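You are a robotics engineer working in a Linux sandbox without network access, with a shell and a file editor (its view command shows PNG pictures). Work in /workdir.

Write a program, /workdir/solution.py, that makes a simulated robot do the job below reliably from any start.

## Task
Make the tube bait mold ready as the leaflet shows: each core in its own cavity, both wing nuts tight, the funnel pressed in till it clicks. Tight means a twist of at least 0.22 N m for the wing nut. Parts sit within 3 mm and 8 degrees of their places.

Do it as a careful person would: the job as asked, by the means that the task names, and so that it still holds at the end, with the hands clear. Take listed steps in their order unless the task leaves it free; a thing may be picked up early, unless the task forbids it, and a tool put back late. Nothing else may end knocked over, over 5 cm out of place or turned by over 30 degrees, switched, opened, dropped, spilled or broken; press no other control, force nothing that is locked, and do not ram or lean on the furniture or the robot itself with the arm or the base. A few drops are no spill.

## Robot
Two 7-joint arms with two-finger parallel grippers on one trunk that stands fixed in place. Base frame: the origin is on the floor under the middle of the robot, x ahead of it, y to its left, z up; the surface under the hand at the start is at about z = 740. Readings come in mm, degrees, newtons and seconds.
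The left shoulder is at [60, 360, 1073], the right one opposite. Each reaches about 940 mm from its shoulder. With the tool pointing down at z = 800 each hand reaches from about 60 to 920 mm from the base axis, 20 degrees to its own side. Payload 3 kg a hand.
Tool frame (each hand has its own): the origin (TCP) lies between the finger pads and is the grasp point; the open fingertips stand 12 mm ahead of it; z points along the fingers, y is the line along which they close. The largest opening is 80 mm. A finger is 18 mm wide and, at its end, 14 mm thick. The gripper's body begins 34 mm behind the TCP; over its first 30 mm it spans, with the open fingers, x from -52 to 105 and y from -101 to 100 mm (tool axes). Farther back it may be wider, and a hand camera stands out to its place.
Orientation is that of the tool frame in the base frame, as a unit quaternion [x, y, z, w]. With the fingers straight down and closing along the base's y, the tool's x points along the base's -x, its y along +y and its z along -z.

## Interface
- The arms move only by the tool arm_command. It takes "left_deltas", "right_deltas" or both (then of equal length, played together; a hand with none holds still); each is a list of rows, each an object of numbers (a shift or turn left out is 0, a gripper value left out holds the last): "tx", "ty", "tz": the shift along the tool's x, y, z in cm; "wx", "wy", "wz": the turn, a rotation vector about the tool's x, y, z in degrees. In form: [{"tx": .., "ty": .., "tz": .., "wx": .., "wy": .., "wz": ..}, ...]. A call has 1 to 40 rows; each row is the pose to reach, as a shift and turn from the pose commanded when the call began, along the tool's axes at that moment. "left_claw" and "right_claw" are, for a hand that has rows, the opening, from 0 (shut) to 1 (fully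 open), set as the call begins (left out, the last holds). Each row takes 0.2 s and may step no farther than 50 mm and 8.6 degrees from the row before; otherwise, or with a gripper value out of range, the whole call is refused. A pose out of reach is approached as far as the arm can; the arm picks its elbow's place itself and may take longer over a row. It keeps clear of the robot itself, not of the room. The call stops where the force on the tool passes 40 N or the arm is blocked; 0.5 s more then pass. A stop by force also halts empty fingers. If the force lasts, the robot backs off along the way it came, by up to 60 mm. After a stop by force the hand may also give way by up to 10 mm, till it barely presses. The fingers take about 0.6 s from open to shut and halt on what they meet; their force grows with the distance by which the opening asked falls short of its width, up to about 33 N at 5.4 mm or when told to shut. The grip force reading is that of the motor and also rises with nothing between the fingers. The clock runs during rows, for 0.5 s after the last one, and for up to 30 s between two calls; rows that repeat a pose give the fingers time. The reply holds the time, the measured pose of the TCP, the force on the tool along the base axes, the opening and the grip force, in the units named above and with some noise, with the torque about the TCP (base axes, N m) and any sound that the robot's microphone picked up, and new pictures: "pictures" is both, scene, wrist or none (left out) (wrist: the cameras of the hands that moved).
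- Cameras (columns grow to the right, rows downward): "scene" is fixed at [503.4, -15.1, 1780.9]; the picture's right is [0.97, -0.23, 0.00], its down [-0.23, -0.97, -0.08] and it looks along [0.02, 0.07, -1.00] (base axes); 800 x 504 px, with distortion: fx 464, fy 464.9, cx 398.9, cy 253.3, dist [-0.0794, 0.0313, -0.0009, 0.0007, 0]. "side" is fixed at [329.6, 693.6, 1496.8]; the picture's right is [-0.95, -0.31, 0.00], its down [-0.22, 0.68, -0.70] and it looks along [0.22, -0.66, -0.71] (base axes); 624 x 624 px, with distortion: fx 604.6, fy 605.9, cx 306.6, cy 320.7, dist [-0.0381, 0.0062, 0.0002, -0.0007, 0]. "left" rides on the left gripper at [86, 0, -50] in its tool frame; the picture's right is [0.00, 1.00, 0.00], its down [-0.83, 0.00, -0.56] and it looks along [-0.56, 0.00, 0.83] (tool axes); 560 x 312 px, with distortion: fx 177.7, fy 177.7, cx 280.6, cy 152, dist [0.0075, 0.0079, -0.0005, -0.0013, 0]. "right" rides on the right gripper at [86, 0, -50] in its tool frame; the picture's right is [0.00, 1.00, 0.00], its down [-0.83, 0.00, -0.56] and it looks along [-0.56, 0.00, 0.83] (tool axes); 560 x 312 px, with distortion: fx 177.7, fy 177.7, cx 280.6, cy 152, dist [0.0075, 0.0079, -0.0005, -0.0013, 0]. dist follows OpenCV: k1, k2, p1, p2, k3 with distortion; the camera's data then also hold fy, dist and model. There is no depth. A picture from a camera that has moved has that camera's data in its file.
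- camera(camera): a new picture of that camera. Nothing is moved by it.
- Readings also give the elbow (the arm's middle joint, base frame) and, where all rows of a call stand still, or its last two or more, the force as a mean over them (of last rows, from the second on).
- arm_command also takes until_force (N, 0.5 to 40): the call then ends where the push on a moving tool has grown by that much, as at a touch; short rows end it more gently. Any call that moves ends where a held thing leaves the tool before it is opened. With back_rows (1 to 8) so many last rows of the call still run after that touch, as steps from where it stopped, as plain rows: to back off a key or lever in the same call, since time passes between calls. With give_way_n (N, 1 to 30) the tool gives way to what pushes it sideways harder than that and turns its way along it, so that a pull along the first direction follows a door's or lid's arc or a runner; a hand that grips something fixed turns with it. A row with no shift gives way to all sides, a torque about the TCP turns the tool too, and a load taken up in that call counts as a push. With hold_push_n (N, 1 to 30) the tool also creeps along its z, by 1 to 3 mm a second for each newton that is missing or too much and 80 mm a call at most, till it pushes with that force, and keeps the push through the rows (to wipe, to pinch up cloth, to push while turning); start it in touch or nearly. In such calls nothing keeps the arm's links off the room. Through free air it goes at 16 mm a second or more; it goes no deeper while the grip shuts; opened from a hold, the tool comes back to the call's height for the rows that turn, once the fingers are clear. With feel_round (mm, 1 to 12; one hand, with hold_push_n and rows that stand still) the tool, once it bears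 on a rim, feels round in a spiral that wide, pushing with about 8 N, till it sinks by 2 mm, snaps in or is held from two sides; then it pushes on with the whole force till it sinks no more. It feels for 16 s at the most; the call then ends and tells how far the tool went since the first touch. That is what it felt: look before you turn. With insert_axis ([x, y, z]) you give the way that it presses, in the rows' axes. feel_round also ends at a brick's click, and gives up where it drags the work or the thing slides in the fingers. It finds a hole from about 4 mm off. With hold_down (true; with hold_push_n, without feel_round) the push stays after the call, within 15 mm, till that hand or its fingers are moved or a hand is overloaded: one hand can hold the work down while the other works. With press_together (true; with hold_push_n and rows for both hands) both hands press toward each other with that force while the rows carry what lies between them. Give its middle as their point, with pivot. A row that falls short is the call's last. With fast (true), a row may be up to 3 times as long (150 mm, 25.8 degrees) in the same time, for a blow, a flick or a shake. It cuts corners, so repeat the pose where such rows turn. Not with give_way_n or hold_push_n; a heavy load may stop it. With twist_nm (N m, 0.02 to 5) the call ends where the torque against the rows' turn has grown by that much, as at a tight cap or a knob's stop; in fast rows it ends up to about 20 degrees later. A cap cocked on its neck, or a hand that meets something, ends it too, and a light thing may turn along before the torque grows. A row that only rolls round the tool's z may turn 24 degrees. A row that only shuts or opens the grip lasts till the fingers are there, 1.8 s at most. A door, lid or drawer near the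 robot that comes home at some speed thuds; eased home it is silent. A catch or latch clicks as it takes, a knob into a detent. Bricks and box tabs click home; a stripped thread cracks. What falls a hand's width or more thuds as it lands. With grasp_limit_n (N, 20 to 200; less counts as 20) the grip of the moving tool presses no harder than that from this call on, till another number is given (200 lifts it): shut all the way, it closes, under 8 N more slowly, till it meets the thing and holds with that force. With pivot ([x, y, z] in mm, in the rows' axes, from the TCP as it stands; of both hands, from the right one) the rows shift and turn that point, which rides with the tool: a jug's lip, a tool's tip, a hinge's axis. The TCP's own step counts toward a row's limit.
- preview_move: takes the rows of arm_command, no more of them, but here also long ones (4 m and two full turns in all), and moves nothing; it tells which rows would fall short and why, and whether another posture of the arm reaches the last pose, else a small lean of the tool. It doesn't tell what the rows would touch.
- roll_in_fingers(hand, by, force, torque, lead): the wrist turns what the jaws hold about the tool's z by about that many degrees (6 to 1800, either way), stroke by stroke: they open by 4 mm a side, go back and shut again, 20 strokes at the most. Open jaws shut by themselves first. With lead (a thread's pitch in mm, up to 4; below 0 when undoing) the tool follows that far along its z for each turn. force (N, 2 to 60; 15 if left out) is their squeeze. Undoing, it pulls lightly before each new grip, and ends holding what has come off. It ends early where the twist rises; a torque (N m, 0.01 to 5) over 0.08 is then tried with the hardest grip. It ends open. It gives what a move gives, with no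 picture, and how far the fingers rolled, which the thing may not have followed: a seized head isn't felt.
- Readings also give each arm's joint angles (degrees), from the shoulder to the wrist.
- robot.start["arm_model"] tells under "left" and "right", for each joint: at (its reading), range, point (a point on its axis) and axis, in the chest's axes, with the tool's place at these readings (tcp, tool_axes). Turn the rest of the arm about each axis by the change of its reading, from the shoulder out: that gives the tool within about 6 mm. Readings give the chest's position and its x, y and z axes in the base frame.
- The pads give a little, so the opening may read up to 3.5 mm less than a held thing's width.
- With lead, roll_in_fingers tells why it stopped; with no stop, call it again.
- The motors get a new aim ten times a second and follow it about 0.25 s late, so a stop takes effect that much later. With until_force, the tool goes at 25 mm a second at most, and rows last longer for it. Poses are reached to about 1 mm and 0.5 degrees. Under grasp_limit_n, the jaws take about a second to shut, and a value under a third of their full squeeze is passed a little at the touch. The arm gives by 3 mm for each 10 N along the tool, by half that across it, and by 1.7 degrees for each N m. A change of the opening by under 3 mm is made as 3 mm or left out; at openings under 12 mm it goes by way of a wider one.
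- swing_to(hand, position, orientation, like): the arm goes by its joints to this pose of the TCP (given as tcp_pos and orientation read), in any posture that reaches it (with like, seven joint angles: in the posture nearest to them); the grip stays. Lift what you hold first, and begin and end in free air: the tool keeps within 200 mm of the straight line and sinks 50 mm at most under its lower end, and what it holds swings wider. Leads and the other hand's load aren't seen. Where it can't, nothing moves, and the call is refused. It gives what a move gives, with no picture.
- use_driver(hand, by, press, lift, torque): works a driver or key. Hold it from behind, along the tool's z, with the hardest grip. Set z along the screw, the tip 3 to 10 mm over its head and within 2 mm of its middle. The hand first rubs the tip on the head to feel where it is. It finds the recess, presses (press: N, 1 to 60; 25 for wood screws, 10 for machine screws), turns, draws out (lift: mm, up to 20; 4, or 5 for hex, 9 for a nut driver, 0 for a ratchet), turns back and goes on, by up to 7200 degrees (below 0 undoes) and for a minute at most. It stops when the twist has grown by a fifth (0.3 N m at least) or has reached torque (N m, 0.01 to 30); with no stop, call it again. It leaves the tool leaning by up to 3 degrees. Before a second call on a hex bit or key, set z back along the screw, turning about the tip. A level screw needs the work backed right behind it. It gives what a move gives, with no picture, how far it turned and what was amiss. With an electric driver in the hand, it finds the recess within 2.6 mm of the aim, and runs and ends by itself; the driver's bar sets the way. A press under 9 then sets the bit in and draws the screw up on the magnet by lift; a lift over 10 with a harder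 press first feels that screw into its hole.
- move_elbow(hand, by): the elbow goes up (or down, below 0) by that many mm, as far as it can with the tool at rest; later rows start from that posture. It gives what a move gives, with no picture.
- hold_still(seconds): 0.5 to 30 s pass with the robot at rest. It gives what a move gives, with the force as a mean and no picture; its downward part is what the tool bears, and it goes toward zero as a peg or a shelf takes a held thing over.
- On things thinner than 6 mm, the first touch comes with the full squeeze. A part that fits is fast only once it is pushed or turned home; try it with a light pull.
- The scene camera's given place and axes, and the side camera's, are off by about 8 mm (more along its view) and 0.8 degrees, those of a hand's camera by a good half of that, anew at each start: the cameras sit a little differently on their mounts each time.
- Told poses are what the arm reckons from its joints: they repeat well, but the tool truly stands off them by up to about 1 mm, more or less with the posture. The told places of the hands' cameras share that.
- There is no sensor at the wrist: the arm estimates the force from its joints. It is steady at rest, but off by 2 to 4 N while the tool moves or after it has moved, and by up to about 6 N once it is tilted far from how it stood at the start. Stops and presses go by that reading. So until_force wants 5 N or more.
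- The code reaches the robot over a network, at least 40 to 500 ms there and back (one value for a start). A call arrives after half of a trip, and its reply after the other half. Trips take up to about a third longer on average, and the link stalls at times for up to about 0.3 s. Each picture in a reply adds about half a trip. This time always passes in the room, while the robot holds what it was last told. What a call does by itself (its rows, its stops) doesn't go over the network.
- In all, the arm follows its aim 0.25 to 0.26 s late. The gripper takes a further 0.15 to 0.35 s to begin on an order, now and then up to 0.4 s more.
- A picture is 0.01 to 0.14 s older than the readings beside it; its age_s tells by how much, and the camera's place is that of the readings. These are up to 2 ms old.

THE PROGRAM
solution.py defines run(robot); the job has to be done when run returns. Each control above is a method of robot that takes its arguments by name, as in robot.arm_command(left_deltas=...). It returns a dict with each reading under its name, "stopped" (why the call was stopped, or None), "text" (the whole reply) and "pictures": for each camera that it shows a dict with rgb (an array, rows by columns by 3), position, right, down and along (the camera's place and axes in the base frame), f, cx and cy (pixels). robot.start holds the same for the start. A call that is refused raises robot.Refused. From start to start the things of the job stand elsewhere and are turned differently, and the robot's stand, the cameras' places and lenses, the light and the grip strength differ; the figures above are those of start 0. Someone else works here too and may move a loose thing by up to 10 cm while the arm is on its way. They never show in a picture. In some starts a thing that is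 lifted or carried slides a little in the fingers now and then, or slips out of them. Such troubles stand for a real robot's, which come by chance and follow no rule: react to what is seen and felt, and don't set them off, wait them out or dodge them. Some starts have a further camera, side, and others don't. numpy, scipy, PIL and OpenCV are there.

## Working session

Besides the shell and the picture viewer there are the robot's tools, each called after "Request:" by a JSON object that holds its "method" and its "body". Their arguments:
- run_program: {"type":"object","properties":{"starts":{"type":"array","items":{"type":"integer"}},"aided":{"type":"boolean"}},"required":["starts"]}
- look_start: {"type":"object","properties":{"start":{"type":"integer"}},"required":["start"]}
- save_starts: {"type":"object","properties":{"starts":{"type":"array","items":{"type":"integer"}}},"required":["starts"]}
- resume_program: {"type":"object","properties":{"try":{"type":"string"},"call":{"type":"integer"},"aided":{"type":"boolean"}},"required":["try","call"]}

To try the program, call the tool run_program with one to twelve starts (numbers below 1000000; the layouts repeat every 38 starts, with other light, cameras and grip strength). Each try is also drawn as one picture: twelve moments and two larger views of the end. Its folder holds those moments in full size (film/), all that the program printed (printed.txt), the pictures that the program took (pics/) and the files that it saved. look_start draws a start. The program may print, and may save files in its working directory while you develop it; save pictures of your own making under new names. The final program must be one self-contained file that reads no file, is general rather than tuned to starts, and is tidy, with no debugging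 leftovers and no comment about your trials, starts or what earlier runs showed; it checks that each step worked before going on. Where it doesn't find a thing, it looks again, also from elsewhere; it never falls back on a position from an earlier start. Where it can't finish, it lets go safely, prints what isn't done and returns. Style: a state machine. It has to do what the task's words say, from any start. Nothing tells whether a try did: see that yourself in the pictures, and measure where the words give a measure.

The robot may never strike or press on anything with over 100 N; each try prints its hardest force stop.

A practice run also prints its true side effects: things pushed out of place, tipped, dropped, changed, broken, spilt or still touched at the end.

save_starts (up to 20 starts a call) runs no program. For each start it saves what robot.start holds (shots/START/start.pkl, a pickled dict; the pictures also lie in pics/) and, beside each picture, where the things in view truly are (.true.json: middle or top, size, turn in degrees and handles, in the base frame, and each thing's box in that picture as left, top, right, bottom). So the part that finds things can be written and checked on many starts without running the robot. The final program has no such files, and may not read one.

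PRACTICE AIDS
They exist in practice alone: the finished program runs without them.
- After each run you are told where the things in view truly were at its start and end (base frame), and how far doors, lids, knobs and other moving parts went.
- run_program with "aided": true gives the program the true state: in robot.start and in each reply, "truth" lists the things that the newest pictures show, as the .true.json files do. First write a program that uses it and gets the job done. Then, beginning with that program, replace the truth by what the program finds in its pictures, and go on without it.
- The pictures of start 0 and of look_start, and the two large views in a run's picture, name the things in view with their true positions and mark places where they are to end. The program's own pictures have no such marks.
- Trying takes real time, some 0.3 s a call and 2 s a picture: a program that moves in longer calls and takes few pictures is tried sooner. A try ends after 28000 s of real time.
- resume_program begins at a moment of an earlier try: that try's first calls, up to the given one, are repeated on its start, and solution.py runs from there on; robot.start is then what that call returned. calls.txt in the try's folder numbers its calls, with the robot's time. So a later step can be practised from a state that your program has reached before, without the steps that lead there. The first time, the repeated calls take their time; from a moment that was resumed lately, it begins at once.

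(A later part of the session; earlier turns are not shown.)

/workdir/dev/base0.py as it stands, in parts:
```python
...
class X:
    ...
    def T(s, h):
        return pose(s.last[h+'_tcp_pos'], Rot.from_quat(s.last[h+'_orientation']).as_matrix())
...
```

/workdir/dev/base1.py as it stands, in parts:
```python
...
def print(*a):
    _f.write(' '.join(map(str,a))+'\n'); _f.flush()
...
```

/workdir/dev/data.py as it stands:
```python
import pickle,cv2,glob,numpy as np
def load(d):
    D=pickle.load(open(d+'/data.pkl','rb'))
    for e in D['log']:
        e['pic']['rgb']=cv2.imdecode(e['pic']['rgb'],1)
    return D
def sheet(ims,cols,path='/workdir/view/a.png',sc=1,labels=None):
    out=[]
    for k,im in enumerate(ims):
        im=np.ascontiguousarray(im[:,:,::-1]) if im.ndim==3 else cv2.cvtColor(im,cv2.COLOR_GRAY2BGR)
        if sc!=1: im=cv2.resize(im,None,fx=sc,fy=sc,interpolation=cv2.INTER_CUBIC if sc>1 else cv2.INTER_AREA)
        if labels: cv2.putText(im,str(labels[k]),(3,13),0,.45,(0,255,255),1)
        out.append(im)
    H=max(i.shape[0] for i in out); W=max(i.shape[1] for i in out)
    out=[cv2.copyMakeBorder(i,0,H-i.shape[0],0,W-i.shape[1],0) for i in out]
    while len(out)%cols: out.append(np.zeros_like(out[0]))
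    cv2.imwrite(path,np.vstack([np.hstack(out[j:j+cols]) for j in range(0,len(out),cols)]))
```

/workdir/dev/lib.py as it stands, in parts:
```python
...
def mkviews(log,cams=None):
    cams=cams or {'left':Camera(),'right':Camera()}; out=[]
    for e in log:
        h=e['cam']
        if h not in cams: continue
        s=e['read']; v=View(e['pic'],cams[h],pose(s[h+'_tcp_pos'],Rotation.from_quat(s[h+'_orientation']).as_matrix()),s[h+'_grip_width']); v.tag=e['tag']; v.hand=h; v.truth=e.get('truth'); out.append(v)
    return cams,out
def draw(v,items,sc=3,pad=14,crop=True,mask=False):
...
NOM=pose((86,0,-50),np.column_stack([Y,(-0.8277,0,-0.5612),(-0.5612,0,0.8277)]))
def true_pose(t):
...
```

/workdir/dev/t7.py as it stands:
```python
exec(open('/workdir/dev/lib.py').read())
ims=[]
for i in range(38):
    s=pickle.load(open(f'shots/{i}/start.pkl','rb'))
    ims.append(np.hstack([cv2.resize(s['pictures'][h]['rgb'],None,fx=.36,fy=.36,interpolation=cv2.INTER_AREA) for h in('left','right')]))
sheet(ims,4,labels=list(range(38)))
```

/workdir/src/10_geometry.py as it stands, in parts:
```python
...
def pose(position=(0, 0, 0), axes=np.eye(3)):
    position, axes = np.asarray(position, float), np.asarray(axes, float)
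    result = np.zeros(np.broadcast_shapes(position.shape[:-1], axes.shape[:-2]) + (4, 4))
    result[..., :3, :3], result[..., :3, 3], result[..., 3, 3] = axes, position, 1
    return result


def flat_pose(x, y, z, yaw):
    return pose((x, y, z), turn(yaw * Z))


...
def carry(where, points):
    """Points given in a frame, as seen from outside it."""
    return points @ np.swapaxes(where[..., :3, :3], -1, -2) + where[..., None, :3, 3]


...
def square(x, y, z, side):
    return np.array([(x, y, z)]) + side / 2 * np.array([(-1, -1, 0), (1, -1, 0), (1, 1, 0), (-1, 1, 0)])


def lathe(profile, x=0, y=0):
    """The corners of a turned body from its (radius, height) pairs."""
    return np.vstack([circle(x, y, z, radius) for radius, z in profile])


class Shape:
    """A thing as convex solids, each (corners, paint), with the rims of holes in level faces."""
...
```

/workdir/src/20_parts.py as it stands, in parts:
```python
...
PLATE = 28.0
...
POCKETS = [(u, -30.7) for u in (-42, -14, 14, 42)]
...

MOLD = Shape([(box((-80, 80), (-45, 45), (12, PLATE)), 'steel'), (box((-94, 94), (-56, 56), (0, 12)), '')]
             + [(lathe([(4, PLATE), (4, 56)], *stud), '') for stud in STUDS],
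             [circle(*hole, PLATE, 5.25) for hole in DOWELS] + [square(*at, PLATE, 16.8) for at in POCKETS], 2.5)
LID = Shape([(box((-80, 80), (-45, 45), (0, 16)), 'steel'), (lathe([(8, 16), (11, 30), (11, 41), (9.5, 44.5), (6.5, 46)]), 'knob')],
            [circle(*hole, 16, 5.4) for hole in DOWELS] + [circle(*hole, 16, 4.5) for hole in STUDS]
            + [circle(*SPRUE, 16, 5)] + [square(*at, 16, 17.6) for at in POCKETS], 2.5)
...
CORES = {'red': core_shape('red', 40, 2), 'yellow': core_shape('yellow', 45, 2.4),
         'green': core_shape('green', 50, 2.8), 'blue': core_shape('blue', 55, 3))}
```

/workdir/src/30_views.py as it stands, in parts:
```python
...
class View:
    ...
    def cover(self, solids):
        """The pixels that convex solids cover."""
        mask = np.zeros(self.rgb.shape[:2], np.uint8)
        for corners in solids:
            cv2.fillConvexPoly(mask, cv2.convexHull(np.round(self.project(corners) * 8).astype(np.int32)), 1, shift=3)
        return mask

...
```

View /workdir/view/a.png

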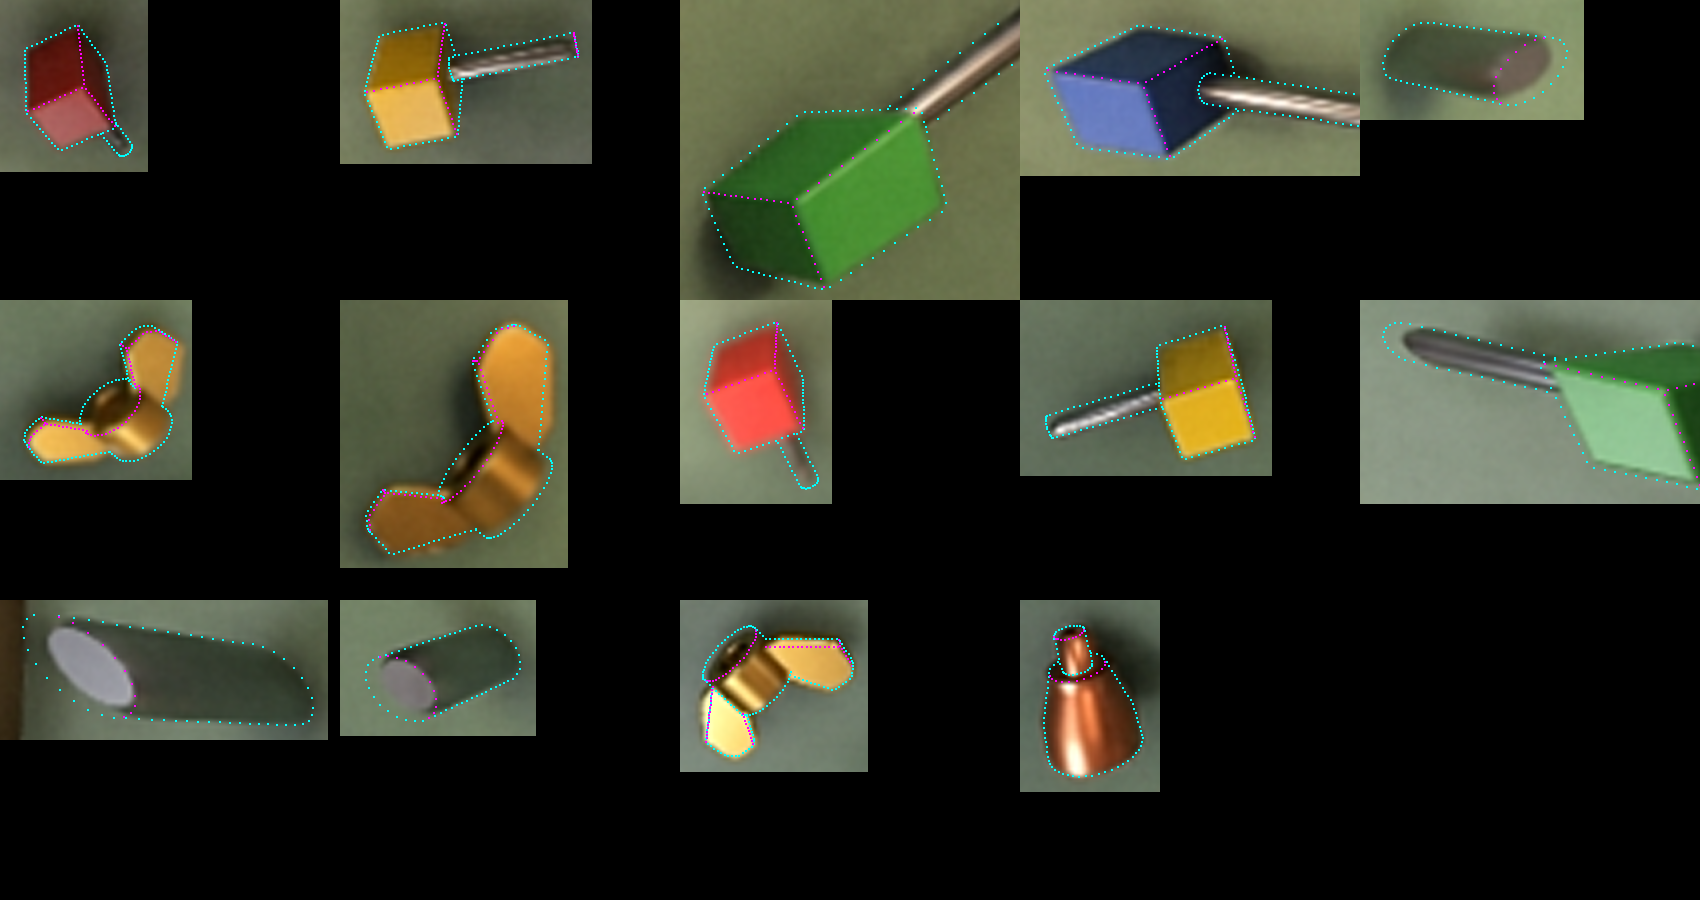

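```bash
cd /workdir; sed -i "s/55, 3))}/55, 3)}/" src/20_parts.py; python3 dev/t6.py; python3 dev/t7.py; python3 -c "import matplotlib" 2>&1 | tail -1
```

```text
[ 80.    45.    93.8   57.1   12.3    3.8   54.9   68.    -6.    67.9   30.     5.05 -30.8   16.6   44.9   34.     2.65] 0.5123305512142567
ModuleNotFoundError: No module named 'matplotlib'
```

View /workdir/view/a.png

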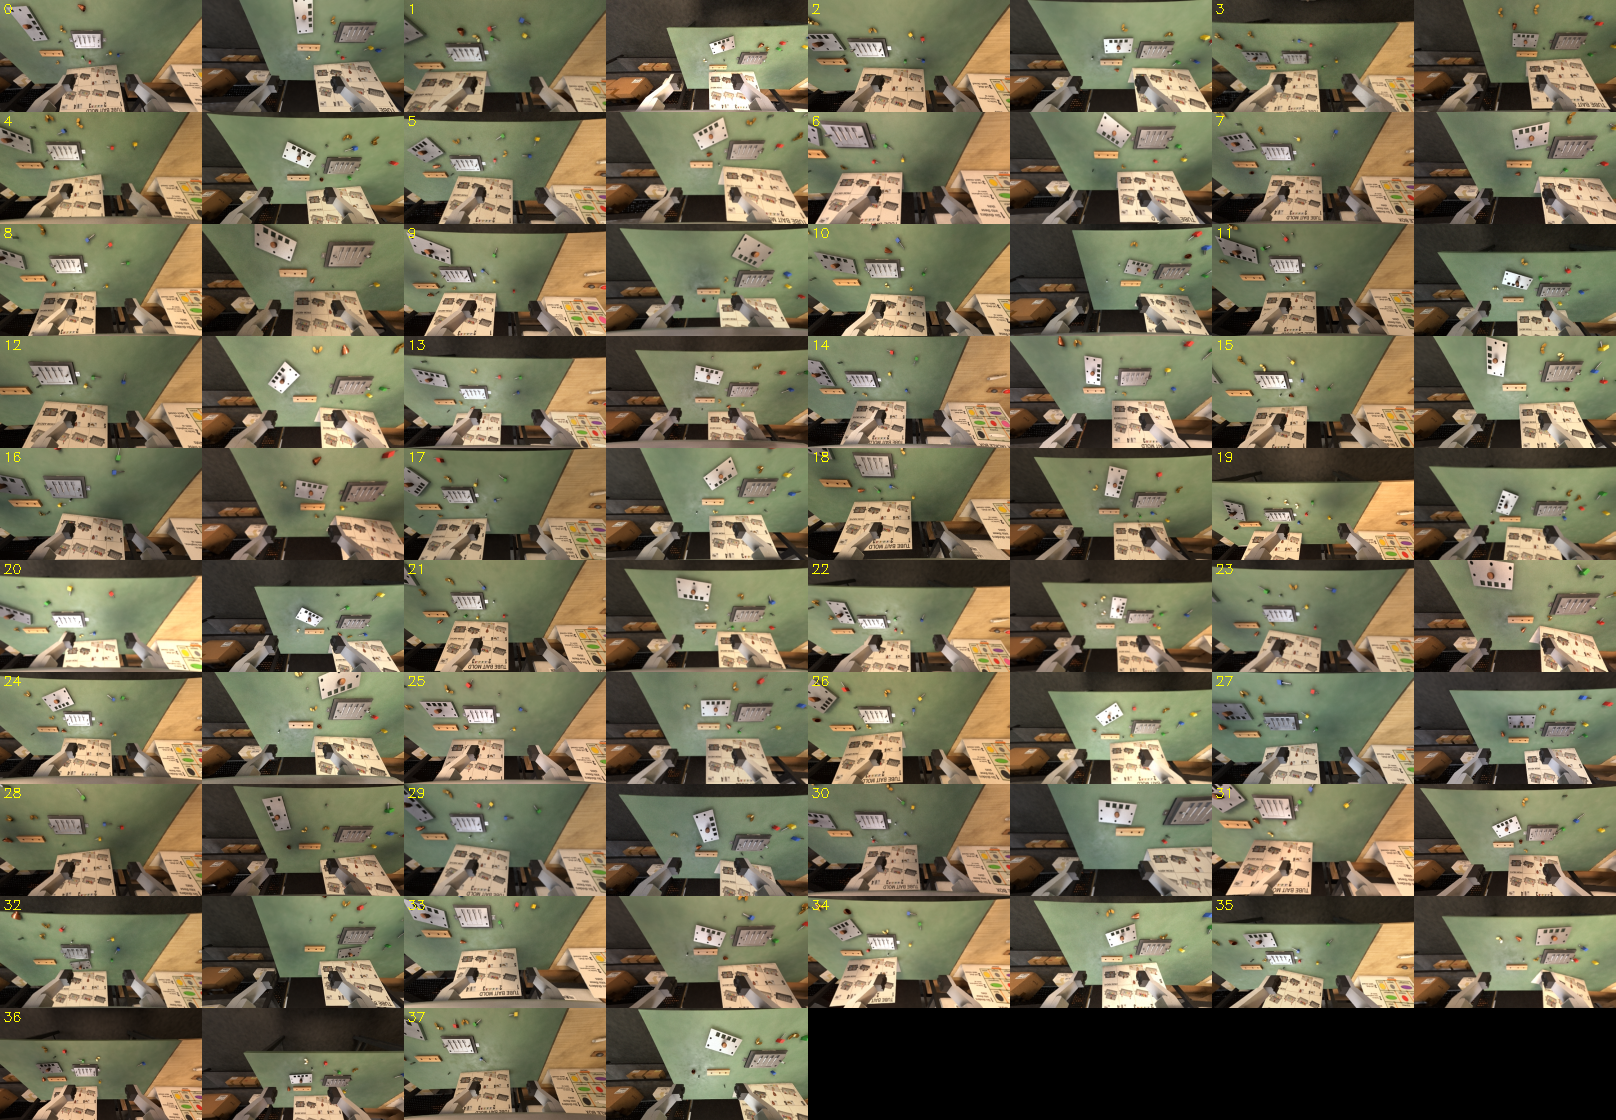

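```bash
cd /workdir; python3 - <<'E'
s=open('src/20_parts.py').read()
s=s.replace("-30.7","-30.9").replace("(-56, 56)","(-57, 57)").replace("lathe([(4, PLATE), (4, 56)], *stud)","lathe([(3.8, PLATE), (3.8, 55.2)], *stud)").replace("PLATE, 5.25","PLATE, 5.1").replace("square(*at, PLATE, 16.8) for at in POCKETS], 2.5)","square(*at, PLATE, 16.6) for at in POCKETS]\n             + [box((-45, 45), (31.4, 36.6), (PLATE,))[[0, 1, 3, 2]]], 2.5)").replace("16, 5.4)","16, 5.3)").replace("16, 4.5)","16, 4.4)")
s+='''

LEAFLET = Shape([(np.array([(x, y + back, z) for x in (-210, 210) for y, z in ((0, 0), (134, 265)) for back in (0, 1)]),
                  'paper')], step=8)
'''
open('src/20_parts.py','w').write(s)
E
cat > dev/t8.py <<'E'
exec(open('/workdir/dev/lib.py').read())
cal=pickle.load(open('dev/cal2.pkl','rb')); P={}
def chroma(rgb):
    l=np.log(cv2.GaussianBlur(rgb,(0,0),.7)+8); return np.dstack([l[...,0]-l[...,1],l[...,2]-l[...,1],l.mean(2)])
for st in (1,3,9,20):
  D=load(f'runs/016_start{st}'); cams,V=mkviews(D['log'])
  for h in cams: cams[h].mount_error=cal[st,'b',h][1].copy()
  for v in V: v.told=v.tool@NOM
  things=[true_pose(t) for t in D['seen'] if t['name']!='sprue funnel']+[('mold',MOLD,cal[st,'b','right'][0])]
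  t=[t for t in D['seen'] if t['name']=='sprue funnel'][0]; things.append(('f',Shape([(box((-6,6),(-6,6),(-6,6)),'copper')]),pose(t['centre'])))
  t=[t for t in D['seen'] if t['name']=='mold leaflet'][0]; L=flat_pose(*t['centre'][:2],TABLE,t['yaw'])@pose((0,-96.5,0)); things.append(('l',LEAFLET,L))
  for h in cams:
    C=[chroma(v.rgb) for v in V if v.hand==h]; A=np.vstack([c.reshape(-1,3) for c in C[:4]]); g=A[(A[:,0]<-.04)&(A[:,1]<-.1)]; ref=np.median(g,0); print(st,h,ref,[round(float(np.median(c[...,2][(c[...,0]<-.04)&(c[...,1]<-.1)])-ref[2]),2) for c in C[::3]])
    for v,c in zip([v for v in V if v.hand==h],C):
        if v.tag=='park': continue
        ms=[(p,v.cover([carry(T,cn)])) for n,S,T in things if S for cn,p in S.solids]; tot=sum(m for _,m in ms)
        for p,m in ms:
            k=(cv2.erode(m,np.ones((3,3),np.uint8))>0)&(v.free>0)&((tot==1)|(p in('knob','steel','brass')))
            x=c[k]-ref; P.setdefault(p,[]).append(x[np.random.permutation(len(x))[:150]])
        if v.tag!='survey':
            k=(cv2.dilate(tot,np.ones((9,9),np.uint8))==0)&(v.free>0); k[:60]=0;k[200:]=0;k[:,:150]=0;k[:,410:]=0; x=c[k]-ref; P.setdefault('table',[]).append(x[np.random.permutation(len(x))[:300]])
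  if st==3: sheet([draw(v,[(LEAFLET,L)],2,crop=False) for v in V[1:8:6]],1,path='view/b.png')
ims=[];lab=[]
for p,x in P.items():
    if not p: continue
    x=np.vstack(x); im=np.zeros((300,300)); u=((x[:,0]+1)*100).astype(int).clip(0,299); w=((1.2-x[:,1])*100).astype(int).clip(0,299); np.add.at(im,(w,u),1)
    im=(255*np.log1p(im)/np.log1p(im.max())).astype(np.uint8); im=cv2.cvtColor(im,cv2.COLOR_GRAY2RGB); im[120,::3]=im[::3,100]=(255,0,0); im[::50,::2]|=60; im[::2,::50]|=60; ims.append(im); lab.append(p)
    print(p,len(x),np.percentile(x,[10,50,90],axis=0).T.round(2).tolist())
sheet(ims,5,labels=lab)
E
python3 dev/t8.py
```

```text
1 left [-0.08 -0.29  4.62] [0.01, 0.07, -0.08, -0.02, -0.1, -0.05, -0.07]
1 right [-0.07 -0.27  5.11] [-0.03, 0.03, -0.07, -0.08, -0.04, -0.02, -0.01]
3 left [-0.08 -0.32  4.69] [0.11, 0.05, 0.06, -0.16, -0.06]
3 right [-0.08 -0.31  4.69] [-0.03, 0.04, -0.03, -0.02, -0.08, -0.08, -0.11, -0.14]
9 left [-0.06 -0.28  4.82] [0.07, 0.16, -0.16, -0.27, -0.11, -0.2]
9 right [-0.09 -0.28  4.91] [0.01, 0.0, -0.18, -0.06, -0.02, -0.15, -0.06]
20 left [-0.08 -0.25  5.07] [0.12, -0.02, -0.1, -0.09, -0.1]
20 right [-0.11 -0.24  4.91] [-0.02, 0.04, -0.04, -0.06, -0.01, 0.02, -0.03, -0.14, 0.01]
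red 8721 [[0.7, 1.1, 1.32], [-0.11, -0.01, 0.12], [-1.07, -0.57, -0.02]]
rod 15654 [[0.06, 0.13, 0.21], [0.0, 0.12, 0.22], [-0.58, -0.24, 0.34]]
yellow 8477 [[0.19, 0.31, 0.36], [-1.65, -1.04, -0.44], [-0.73, -0.32, 0.29]]
green 9327 [[-0.68, -0.52, -0.3], [-0.68, -0.53, -0.29], [-1.02, -0.64, -0.03]]
blue 9122 [[-0.31, -0.19, -0.06], [0.52, 0.74, 0.83], [-0.88, -0.47, 0.08]]
pin 15350 [[-0.05, 0.01, 0.19], [-0.05, 0.02, 0.18], [-0.9, -0.6, -0.06]]
steel 33212 [[0.07, 0.14, 0.22], [0.07, 0.19, 0.27], [-0.69, 0.04, 0.5]]
knob 6899 [[0.34, 0.47, 0.55], [-0.19, -0.06, 0.1], [-1.45, -0.83, -0.08]]
brass 36777 [[0.15, 0.35, 0.48], [-0.73, -0.46, -0.09], [-0.91, -0.32, 0.35]]
wood 12459 [[0.25, 0.37, 0.44], [-0.29, -0.15, -0.01], [-0.7, 0.16, 0.36]]
copper 8677 [[0.5, 0.66, 0.82], [-0.45, -0.28, -0.11], [-1.32, -0.81, -0.05]]
paper 15701 [[0.15, 0.22, 0.25], [0.03, 0.08, 0.14], [-0.32, 0.23, 0.51]]
table 33600 [[-0.03, 0.0, 0.04], [-0.04, 0.02, 0.11], [-0.39, -0.13, 0.06]]
```

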